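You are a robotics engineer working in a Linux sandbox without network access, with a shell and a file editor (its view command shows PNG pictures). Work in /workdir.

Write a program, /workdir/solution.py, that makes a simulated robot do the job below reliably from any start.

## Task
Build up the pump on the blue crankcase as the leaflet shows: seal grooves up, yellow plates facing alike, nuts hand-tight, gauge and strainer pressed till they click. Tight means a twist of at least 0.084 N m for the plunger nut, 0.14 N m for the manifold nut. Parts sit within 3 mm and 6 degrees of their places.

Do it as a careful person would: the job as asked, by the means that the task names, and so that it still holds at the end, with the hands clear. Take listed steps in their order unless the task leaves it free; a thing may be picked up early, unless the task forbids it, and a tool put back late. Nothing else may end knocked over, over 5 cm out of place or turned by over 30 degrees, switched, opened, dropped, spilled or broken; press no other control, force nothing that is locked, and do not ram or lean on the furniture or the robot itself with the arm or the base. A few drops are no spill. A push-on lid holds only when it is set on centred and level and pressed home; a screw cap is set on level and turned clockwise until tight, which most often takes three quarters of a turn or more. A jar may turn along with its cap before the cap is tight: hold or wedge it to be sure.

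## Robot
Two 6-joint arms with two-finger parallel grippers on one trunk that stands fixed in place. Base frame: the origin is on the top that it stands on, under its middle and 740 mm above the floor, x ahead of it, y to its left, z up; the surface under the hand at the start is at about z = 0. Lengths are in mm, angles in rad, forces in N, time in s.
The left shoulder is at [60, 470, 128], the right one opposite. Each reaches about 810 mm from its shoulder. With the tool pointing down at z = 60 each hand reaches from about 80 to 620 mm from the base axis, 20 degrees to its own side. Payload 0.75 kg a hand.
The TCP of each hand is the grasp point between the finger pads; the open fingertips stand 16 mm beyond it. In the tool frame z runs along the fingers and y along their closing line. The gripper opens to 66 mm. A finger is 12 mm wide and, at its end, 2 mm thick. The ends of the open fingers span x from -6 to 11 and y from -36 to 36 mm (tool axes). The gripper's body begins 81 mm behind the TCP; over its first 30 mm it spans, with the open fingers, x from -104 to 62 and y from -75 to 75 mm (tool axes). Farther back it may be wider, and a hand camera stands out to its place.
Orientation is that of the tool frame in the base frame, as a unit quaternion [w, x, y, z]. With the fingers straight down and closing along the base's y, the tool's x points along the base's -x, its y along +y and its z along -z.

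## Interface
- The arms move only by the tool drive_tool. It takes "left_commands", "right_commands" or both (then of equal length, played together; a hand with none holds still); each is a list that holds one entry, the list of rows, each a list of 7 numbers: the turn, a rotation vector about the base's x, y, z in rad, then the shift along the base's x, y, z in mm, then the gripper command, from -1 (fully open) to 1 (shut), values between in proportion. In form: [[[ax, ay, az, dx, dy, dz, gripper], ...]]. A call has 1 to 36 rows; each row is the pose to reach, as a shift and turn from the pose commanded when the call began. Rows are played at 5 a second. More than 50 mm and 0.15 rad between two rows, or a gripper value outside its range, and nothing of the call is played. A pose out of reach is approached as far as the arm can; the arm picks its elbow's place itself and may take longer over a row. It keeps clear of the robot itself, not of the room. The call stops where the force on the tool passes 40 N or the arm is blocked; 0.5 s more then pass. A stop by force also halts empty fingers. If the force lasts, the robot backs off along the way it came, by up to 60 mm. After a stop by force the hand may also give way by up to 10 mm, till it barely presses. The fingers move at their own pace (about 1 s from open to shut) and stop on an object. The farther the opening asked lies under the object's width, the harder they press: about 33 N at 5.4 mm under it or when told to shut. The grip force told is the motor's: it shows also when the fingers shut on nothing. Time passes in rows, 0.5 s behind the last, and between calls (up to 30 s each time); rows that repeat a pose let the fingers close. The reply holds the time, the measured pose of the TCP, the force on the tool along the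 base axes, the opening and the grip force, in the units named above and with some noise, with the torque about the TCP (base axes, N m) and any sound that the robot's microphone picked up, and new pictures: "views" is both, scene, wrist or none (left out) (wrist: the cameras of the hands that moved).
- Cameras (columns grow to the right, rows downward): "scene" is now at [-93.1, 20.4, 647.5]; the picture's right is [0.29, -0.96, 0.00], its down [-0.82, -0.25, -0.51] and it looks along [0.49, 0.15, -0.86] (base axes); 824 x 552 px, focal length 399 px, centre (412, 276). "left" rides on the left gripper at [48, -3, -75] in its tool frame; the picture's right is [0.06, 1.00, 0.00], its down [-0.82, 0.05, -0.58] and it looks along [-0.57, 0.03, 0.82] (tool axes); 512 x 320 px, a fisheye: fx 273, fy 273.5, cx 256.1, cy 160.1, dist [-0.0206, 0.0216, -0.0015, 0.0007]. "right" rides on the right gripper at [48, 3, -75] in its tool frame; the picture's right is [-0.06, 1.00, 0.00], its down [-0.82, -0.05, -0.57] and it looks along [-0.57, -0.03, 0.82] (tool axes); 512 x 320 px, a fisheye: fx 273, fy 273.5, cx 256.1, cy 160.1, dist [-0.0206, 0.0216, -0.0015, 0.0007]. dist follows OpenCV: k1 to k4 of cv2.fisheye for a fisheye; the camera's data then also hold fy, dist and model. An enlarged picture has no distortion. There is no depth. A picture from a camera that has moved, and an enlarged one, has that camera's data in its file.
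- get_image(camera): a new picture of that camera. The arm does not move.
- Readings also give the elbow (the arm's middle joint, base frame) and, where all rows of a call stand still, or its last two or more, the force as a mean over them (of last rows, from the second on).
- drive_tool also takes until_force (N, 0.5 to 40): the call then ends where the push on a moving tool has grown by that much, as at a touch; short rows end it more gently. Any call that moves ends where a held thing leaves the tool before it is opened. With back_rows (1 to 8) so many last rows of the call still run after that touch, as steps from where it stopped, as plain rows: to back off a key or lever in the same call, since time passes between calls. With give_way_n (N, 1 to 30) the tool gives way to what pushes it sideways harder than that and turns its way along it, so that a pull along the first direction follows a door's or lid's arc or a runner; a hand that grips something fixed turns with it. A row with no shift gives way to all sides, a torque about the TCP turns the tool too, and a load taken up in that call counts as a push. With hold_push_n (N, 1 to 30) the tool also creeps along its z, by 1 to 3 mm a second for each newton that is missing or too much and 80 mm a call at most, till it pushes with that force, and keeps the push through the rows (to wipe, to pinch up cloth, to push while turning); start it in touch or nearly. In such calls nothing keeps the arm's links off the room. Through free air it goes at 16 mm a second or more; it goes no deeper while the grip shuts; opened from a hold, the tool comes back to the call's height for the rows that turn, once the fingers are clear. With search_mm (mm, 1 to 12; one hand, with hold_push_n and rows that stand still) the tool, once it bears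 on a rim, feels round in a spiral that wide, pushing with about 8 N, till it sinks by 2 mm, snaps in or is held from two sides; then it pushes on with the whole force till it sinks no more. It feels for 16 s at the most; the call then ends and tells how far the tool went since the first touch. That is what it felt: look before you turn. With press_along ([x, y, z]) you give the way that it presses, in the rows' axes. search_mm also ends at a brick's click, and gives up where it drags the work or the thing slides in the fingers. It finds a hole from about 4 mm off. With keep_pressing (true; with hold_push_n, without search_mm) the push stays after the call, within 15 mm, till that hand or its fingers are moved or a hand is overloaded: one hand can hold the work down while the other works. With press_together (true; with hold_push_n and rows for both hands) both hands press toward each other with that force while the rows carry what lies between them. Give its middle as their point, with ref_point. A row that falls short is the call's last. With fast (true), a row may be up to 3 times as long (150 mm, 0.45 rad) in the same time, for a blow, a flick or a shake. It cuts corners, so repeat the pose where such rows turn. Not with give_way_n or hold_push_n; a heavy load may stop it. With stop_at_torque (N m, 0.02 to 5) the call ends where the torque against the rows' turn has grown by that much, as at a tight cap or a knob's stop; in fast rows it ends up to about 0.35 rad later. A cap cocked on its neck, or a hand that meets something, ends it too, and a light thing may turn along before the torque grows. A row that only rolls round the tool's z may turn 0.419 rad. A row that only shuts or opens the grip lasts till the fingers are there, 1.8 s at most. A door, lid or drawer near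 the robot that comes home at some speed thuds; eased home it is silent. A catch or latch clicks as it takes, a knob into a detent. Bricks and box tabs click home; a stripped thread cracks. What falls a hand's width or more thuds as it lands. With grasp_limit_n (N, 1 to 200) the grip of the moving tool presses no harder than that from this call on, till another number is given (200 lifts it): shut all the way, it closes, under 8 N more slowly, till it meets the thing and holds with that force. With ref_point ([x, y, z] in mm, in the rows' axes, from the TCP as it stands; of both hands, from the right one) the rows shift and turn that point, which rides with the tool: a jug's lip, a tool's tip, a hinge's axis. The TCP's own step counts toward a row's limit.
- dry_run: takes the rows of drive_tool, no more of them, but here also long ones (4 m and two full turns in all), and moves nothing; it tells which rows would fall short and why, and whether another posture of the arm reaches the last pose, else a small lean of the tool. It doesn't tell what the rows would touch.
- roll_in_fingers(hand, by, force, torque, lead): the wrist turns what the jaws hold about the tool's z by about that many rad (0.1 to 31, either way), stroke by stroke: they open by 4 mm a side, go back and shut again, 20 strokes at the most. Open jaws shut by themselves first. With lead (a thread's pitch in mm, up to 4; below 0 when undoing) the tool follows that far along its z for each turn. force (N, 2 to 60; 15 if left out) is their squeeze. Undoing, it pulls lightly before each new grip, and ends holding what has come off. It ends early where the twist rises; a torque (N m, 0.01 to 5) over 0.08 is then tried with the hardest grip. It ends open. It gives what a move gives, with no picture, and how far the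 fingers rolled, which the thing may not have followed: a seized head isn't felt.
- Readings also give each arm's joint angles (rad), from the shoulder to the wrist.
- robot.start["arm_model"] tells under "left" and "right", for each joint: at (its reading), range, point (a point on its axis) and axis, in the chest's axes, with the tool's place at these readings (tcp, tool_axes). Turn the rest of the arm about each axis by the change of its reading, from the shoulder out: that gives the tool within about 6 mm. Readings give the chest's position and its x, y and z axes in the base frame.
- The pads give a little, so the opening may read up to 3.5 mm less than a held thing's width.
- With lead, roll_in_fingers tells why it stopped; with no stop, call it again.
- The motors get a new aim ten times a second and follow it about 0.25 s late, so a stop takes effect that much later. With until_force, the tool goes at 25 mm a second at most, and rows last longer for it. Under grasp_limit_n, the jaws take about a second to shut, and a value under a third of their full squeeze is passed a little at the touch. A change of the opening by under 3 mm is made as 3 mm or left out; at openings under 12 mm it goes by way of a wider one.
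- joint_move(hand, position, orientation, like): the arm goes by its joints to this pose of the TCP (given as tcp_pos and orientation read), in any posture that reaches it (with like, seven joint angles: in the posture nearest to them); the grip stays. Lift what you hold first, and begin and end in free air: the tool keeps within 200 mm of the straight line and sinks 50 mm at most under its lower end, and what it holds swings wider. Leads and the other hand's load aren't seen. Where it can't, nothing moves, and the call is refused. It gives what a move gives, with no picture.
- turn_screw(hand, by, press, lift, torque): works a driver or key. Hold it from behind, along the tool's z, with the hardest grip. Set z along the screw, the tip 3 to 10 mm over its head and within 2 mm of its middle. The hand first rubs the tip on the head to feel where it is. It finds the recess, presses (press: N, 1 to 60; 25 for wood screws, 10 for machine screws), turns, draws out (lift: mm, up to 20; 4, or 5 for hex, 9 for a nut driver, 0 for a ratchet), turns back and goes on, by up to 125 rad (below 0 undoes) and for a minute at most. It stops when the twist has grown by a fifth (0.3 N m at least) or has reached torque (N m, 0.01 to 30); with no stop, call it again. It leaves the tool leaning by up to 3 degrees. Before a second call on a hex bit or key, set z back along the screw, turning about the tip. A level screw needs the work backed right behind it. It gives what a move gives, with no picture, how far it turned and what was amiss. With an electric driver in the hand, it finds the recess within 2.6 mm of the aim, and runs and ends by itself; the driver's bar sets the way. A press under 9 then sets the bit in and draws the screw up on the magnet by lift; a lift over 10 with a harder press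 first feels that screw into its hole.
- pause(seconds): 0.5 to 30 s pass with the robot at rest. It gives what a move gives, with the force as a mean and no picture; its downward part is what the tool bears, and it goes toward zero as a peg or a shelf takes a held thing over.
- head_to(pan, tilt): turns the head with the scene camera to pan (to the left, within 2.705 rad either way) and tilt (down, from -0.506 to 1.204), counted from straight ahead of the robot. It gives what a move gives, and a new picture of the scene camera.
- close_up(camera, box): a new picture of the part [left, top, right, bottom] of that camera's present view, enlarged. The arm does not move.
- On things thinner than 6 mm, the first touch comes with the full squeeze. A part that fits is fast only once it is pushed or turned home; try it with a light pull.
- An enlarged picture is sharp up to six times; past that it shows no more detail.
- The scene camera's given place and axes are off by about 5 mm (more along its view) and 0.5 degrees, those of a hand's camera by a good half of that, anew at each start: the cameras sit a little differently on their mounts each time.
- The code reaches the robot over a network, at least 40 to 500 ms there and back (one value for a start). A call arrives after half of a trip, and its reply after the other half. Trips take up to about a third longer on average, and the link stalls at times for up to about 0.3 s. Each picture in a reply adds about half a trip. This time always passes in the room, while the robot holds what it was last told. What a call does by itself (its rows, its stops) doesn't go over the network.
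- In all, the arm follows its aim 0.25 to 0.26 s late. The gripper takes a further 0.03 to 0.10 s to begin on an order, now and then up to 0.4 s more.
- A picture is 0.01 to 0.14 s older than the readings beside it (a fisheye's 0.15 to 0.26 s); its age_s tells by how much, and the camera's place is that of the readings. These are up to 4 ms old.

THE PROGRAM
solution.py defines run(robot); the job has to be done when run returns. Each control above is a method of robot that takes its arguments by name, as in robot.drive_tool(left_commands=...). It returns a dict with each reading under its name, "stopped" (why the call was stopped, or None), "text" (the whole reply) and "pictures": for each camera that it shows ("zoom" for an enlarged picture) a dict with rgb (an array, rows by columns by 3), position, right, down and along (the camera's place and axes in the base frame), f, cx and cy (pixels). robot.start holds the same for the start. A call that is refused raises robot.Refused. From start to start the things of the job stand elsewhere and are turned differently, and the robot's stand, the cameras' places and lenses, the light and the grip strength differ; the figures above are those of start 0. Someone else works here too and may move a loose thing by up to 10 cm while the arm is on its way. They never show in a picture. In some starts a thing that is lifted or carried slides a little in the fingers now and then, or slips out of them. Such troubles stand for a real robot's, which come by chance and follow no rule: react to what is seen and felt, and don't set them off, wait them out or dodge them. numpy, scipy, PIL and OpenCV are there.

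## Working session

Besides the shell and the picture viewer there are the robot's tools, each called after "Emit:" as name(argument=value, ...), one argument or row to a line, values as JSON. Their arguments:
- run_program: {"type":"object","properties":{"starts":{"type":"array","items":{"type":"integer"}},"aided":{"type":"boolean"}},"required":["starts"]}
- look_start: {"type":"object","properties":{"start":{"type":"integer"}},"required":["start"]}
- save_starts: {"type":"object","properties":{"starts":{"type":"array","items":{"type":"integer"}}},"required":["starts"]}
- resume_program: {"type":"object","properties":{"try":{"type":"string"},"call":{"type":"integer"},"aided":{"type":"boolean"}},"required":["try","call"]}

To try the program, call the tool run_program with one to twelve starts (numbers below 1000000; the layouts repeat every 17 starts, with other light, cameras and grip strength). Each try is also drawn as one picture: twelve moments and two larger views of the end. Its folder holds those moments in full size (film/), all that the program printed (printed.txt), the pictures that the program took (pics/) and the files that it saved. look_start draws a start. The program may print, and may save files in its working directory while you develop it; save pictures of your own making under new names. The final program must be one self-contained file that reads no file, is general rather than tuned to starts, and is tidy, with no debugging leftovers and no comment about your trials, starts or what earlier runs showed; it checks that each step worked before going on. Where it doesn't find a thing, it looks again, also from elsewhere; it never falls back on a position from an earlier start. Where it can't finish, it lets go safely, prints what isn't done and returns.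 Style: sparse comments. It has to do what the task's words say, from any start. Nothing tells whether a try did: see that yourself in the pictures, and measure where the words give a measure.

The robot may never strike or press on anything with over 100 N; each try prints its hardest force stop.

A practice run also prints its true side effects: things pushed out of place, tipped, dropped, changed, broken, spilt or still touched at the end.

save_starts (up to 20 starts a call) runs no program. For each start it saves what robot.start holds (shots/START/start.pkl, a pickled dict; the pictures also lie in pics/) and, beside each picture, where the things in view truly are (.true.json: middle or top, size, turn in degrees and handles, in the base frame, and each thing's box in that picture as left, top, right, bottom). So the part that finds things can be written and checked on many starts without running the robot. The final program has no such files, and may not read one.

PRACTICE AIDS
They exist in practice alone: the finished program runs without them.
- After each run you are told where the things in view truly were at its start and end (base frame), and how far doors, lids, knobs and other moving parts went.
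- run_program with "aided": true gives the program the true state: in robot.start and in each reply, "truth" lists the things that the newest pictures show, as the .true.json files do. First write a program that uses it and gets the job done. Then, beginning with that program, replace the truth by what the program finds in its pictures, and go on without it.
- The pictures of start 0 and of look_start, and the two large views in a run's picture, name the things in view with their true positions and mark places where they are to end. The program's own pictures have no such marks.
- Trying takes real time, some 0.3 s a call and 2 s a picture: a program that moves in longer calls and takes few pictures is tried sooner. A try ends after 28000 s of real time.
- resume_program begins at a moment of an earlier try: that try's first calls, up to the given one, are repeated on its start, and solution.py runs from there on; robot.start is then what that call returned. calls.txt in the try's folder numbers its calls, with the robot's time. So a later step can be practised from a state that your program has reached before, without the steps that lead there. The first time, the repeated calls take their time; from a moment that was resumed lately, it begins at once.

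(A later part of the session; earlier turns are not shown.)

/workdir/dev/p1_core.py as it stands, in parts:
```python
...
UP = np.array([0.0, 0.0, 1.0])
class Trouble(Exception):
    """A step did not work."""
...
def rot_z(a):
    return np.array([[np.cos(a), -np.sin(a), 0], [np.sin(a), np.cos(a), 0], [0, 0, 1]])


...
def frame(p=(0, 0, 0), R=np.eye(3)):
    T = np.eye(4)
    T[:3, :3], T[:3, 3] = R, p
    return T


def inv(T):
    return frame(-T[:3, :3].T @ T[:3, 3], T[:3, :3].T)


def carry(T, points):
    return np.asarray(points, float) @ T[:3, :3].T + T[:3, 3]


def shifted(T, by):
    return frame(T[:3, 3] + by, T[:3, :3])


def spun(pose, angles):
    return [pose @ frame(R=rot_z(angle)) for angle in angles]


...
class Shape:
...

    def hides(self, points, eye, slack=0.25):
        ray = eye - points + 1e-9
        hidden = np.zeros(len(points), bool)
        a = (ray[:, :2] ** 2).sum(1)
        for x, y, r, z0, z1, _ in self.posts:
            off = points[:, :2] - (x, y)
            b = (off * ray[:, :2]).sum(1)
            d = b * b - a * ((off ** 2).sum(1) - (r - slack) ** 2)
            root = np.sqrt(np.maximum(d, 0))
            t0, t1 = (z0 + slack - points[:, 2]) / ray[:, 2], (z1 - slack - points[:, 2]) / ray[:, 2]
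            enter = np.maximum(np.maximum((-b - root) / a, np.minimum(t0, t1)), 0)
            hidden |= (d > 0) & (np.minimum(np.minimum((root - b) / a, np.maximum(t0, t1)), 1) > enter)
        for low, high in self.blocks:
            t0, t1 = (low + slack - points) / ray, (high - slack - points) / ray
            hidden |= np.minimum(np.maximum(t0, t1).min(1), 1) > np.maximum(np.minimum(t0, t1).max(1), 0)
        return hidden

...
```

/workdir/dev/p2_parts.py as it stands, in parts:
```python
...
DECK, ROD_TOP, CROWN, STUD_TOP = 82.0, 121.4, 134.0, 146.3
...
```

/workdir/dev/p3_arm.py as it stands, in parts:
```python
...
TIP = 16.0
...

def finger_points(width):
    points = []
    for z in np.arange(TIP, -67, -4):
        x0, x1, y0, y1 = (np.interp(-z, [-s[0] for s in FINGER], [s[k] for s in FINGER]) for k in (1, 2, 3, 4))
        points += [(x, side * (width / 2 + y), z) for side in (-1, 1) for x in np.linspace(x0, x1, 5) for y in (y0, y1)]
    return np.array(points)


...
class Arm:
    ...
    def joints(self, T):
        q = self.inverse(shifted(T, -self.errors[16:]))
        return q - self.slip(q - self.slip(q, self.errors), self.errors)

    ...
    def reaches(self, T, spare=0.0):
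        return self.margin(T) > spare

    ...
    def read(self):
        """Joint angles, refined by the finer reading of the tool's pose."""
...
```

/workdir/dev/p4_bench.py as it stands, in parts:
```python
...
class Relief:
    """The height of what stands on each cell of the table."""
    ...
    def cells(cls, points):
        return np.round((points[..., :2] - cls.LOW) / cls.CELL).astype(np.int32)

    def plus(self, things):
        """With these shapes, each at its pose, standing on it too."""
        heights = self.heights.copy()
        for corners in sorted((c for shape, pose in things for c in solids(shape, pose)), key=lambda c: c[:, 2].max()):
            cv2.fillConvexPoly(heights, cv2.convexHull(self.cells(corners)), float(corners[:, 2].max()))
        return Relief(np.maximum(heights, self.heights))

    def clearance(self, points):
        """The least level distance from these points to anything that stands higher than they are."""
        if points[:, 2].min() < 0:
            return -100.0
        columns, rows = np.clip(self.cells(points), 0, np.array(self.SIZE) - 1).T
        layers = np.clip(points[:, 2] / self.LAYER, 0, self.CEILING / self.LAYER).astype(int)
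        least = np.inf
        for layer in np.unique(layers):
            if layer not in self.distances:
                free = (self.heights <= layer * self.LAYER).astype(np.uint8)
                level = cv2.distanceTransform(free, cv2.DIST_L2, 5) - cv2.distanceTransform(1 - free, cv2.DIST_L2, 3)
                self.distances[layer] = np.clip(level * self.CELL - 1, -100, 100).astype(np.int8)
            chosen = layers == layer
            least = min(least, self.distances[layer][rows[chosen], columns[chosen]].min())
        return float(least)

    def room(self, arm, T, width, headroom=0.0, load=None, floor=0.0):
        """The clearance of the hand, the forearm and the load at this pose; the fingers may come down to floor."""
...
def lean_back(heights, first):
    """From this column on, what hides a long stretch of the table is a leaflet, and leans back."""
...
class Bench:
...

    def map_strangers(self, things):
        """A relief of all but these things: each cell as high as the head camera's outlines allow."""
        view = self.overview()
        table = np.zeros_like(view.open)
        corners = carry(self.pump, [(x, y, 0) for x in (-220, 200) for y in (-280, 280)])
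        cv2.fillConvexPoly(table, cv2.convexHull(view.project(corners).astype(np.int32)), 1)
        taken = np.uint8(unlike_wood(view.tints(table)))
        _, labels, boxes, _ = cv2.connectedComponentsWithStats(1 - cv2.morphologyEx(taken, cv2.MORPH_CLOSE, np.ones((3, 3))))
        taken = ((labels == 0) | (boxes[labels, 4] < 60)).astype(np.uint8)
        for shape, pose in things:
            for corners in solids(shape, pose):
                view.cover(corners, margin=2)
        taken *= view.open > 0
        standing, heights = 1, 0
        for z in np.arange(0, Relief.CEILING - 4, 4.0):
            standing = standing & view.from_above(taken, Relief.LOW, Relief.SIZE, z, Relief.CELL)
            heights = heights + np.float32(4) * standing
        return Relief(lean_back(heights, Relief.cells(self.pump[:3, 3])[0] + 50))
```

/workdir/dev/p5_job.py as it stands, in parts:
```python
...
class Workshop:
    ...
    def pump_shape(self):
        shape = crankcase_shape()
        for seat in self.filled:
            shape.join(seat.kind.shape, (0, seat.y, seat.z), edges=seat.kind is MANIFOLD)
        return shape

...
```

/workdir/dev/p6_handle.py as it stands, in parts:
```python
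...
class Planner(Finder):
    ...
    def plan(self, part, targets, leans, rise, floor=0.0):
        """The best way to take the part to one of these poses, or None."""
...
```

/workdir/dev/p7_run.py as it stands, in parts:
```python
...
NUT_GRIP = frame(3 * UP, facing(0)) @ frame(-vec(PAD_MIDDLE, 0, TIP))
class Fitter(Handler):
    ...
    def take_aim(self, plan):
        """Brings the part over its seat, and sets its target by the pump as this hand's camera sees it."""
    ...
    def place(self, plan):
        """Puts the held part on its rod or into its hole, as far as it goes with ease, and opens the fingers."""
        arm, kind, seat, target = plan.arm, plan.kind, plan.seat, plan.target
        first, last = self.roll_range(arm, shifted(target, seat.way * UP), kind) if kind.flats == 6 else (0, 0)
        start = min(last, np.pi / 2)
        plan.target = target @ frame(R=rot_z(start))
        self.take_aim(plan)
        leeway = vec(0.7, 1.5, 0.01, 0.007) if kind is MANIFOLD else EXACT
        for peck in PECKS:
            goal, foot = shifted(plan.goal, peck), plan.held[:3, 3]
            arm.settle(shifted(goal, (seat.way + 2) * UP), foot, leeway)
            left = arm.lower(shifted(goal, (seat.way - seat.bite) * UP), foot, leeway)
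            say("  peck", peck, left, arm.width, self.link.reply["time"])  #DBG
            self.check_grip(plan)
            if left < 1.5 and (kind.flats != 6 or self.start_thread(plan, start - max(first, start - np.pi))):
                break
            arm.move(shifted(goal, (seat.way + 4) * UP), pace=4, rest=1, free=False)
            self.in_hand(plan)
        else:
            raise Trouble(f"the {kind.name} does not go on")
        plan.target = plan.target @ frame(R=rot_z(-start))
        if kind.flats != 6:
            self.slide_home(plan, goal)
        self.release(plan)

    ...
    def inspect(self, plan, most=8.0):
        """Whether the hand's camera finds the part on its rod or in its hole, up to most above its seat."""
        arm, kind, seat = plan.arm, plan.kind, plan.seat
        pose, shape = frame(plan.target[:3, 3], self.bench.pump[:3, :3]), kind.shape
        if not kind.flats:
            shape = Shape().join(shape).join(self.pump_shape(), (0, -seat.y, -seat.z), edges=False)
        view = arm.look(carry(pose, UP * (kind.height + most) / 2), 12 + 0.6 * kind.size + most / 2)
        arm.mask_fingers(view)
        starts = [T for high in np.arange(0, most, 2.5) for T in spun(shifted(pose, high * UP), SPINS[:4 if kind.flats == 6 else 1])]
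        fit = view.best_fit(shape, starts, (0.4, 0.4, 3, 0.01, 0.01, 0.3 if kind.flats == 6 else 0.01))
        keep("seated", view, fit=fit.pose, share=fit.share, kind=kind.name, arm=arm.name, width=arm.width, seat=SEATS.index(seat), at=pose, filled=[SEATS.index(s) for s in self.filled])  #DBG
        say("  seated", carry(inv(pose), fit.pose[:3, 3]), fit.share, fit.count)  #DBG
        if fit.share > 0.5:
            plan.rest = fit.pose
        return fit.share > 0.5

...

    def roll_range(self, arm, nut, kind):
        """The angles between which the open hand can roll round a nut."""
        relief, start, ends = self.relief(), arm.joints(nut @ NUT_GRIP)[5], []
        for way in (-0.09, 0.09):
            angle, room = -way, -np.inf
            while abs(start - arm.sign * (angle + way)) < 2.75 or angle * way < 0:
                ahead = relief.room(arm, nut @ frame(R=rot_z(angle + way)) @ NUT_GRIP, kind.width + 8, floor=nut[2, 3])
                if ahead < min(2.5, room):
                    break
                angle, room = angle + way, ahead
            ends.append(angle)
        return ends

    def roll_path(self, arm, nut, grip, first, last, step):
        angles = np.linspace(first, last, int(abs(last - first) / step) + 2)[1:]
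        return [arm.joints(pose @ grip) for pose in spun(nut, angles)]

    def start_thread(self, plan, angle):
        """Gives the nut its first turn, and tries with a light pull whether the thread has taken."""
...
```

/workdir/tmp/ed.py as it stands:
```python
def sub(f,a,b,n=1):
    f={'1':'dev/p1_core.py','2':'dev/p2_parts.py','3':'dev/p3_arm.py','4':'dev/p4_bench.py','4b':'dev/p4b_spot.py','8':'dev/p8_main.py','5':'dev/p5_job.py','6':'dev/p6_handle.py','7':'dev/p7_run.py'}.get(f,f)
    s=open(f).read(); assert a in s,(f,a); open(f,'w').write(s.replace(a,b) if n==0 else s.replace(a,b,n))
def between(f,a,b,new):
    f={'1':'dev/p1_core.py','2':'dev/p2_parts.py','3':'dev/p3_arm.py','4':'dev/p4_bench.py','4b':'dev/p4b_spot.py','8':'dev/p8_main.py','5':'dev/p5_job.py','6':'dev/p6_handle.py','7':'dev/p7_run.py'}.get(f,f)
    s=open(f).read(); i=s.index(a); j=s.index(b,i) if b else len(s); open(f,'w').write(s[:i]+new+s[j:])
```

View /workdir/tmp/o.png

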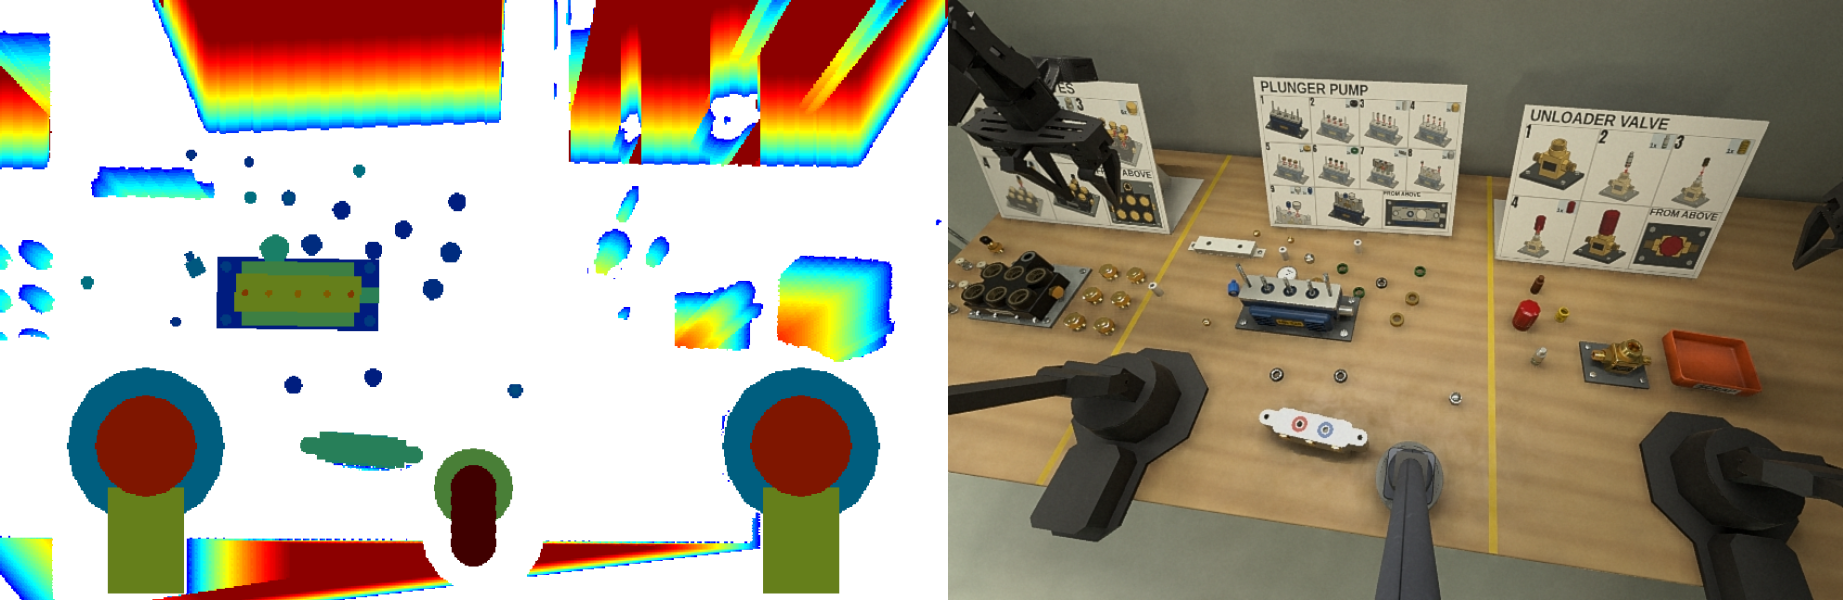

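```bash
cd /workdir; python - <<'E'
exec(open('tmp/ed.py').read())
sub('4','''    def map_strangers(self, things):
        """A relief of all but these things: each cell as high as the head camera's outlines allow."""''','''    def map_strangers(self, things):
        """A relief of all but these things and their shadows: each cell as high as the head camera's outlines allow."""''')
sub('4','''        return Relief(lean_back(heights, Relief.cells(self.pump[:3, 3])[0] + 50))''','''        known = cv2.dilate(Relief(0 * heights).plus(things).heights, cv2.getStructuringElement(cv2.MORPH_ELLIPSE, (11, 11)))
        return Relief(lean_back(heights, Relief.cells(self.pump[:3, 3])[0] + 50) * (known == 0))''')
sub('1','''    def hides(self''','''    def clearance(self, points):
        """The least level distance from the points to the posts that stand higher than they are."""
        return min(np.min(np.hypot(points[:, 0] - x, points[:, 1] - y) - r, where=points[:, 2] < z1, initial=np.inf)
                   for x, y, r, _, z1, _ in self.posts)

    def hides(self''')
sub('3','def finger_points(width):','def finger_points(width, gap=4):')
sub('3','np.arange(TIP, -67, -4)','np.arange(TIP, -67, -gap)')
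between('7','    def roll_range','    def roll_path','''    def roll_range(self, arm, nut, kind):
        """The widest range of angles through which the open hand can roll round a nut."""
        relief, posts, fingers = self.relief(), self.pump_shape(), finger_points(kind.width + 9, 1.5)
        angles = arm.sign * arm.joints(nut @ NUT_GRIP)[5] + np.arange(-2.7, 2.71, 0.06)
        rooms = []
        for T in (pose @ NUT_GRIP for pose in spun(nut, angles)):
            clear = arm.reaches(T) and relief.room(arm, T, kind.width + 9, floor=STUD_TOP + 4) > 3
            rooms.append(posts.clearance(carry(inv(self.bench.pump) @ shifted(T, -4 * UP), fingers) + UP) if clear else -1)
        for least in (2.5, 1.5, 0):
            runs = [list(run) for free, run in itertools.groupby(range(len(angles)), lambda k: rooms[k] > least) if free]
            widest = max(runs, key=lambda run: len(run) - 0.05 * abs(np.mean(run) - len(angles) / 2), default=[])
            if len(widest) > 23:
                return angles[widest[0]], angles[widest[-1]]
        raise Trouble(f"there is no room to turn the {kind.name}")

''')
sub('7',"inv(self.bench.pump) @ shifted(T, -4 * UP), fingers) + UP)","inv(self.bench.pump) @ shifted(T, -2.5 * UP), fingers))")
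sub('7','''        arm, kind, seat, target = plan.arm, plan.kind, plan.seat, plan.target
        first, last = self.roll_range(arm, shifted(target, seat.way * UP), kind) if kind.flats == 6 else (0, 0)
        start = min(last, np.pi / 2)
        plan.target = target @ frame(R=rot_z(start))
        self.take_aim(plan)
''','''        arm, kind, seat = plan.arm, plan.kind, plan.seat
        if kind.flats == 6:
            lowest, highest = self.roll_range(arm, plan.target, kind)
            first_turn = min(highest - lowest, np.pi)
            plan.target = plan.target @ frame(R=rot_z((lowest + highest + first_turn) / 2))
        self.take_aim(plan)
''')
sub('7',"self.start_thread(plan, start - max(first, start - np.pi))","self.start_thread(plan, first_turn)")
sub('7',"        plan.target = plan.target @ frame(R=rot_z(-start))\n","")
E
sed -i 's/if k.flats==6: out\[-1\]+=.*/if k.flats==6: a,b=w.roll_range(p.arm,p.target,k); out[-1]+="[%.0f]"%np.degrees(b-a)/' tmp/f1.py
export OMP_NUM_THREADS=1 OPENBLAS_NUM_THREADS=1; (timeout 150 python -u tmp/f1.py 0 6 8 > tmp/f1a.txt 2>&1 & timeout 150 python -u tmp/f1.py 5  > tmp/f1b.txt 2>&1; wait); cat tmp/f1a.txt tmp/f1b.txt
```

```text
0 7s se0.98 se0.98 se0.74 pl0.80 pl0.79 pl0.74 nu0.87 nu0.86 nu0.84 ho0.94 ho0.94 ho0.84 se0.93 se0.88 se0.84 ma0.99 nu0.92 nu0.85 ga0.79 st0.91 lack [] miss []
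   28s se:l0.0/17 se:l-0.2/15 se:l0.0/17 pl:l0.0/16 pl:l0.0/16 pl:l0.0/16 nu:l0.0/15[96] nu:l0.0/16[309] >nu:l-0.4/13 nu:l0.0/16[120] ho:l0.0/16 ho:l0.0/17 >ho:r0.0/18 ho:l0.0/17 se:l0.2/13 se:l0.0/16 se:l0.4/9 >ma:r-0.2/12 ma:l0.0/18 nu:l0.0/13[309] >nu:r0.0/18 nu:l0.0/17[309] st:r-1.1/14 ga:l-0.2/16
6 10s se0.95 se0.93 se0.92 pl0.77 pl0.76 pl0.74 nu0.89 nu0.87 nu0.84 ho0.86 ho0.86 ho0.83 se0.90 se0.80 se0.74 ma0.96 nu0.85 nu0.72 ga0.73 st0.89 lack [] miss []
   27s se:r0.0/17 se:l0.2/12 se:l0.2/15 pl:l0.4/12 pl:l0.4/13 pl:l0.4/1 nu:l0.0/12[117] nu:r0.0/9[120] >nu:r-0.2/12 nu:r0.0/16[309] ho:r0.0/16 ho:r0.0/17 ho:r0.0/15 se:r0.0/16 se:r0.0/16 se:r-0.2/10 ma:r0.0/16 nu:r0.0/17[309] nu:r0.0/11[309] st:r-1.1/13 ga:r0.2/13
8 10s se0.98 se0.98 se0.98 pl0.81 pl0.80 pl0.80 nu0.93 nu0.90 nu0.70 ho0.95 ho0.88 ho0.77 se0.94 se0.94 se0.92 ma0.99 nu0.87 nu0.81 ga0.80 st0.60 lack [] miss []
   21s se:l0.4/13 se:l0.0/17 se:l0.2/15 pl:l0.2/14 pl:l0.0/16 pl:l0.0/16 nu:l0.0/12[100] nu:l0.0/14[309] nu:l0.0/15[120] ho:l0.2/15 ho:r-0.2/12 ho:l-0.2/15 se:r0.0/13 se:r0.4/13 se:l0.4/8 ma:r0.4/14 nu:r0.0/15[309] nu:l0.0/11[309] st:l-0.8/7 ga:l0.0/15
5 9s se0.99 se0.97 se0.93 pl0.81 pl0.79 pl0.79 nu0.91 nu0.80 nu0.80 ho0.92 ho0.90 ho0.78 se0.93 se0.93 se0.91 ma0.85 nu0.88 nu0.86 ga0.56 st0.72 lack [] miss []
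   98s se:l0.0/17 se:l0.0/17 se:l0.0/17 pl:l0.0/16 pl:l0.0/16 pl:l0.0/16 nu:l0.0/15[96] nu:l0.0/15[309] nu:l0.0/16[117] ho:l0.0/17 ho:l0.0/16 ho:l-0.4/8 se:l0.2/13 se:l-0.2/13 se:l0.0/16 ma:l0.0/17 nu:l0.0/15[309] nu:l0.0/17[309] FAIL(no strainer can be gripped [array([321., 402.])]) ga:l-0.4/13
```

```bash
cd /workdir; ls; ls dev tmp; wc -l dev/*.py
```

```text
dev
dev_ctx4
pics
runs
shots
solution.py
start0
tmp
dev:
build.py
dbg.py
e1.py
e2.py
e3.py
e4.py
e5.py
lib0.py
off.py
p1_core.py
p2_parts.py
p3_arm.py
p4_bench.py
p4b_spot.py
p5_job.py
p6_handle.py
p7_run.py
p8_main.py
vis0.py
x1.py
x2.py
x3.py
x4.py
x5.py
x6.py
xb.py

tmp:
a.py
a1.py
a4.py
a5.py
ba1.pkl
ba1.py
ba2.py
ba3.py
ba4.py
ba5.py
c1.py
c2.py
d1.py
d2.py
det_0.pkl
det_3.pkl
det_5.pkl
ed.py
f1.py
f1a.txt
f1b.txt
f2.py
g1.py
h1.py
k2.pkl
k2.py
kin1.py
m0.png
m1.png
m2.png
m3.png
m4.png
mk.py
mont.py
o.png
o2.png
plot.py
rz.pkl
rz.py
w1.py
    11 dev/build.py
    45 dev/dbg.py
    11 dev/e1.py
    22 dev/e2.py
    29 dev/e3.py
    14 dev/e4.py
    20 dev/e5.py
    71 dev/lib0.py
    67 dev/off.py
   395 dev/p1_core.py
   130 dev/p2_parts.py
   367 dev/p3_arm.py
   139 dev/p4_bench.py
    95 dev/p4b_spot.py
   216 dev/p5_job.py
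   250 dev/p6_handle.py
   213 dev/p7_run.py
    87 dev/p8_main.py
    51 dev/vis0.py
    52 dev/x1.py
    31 dev/x2.py
    42 dev/x3.py
    34 dev/x4.py
    13 dev/x5.py
    12 dev/x6.py
    45 dev/xb.py
  2462 total
```

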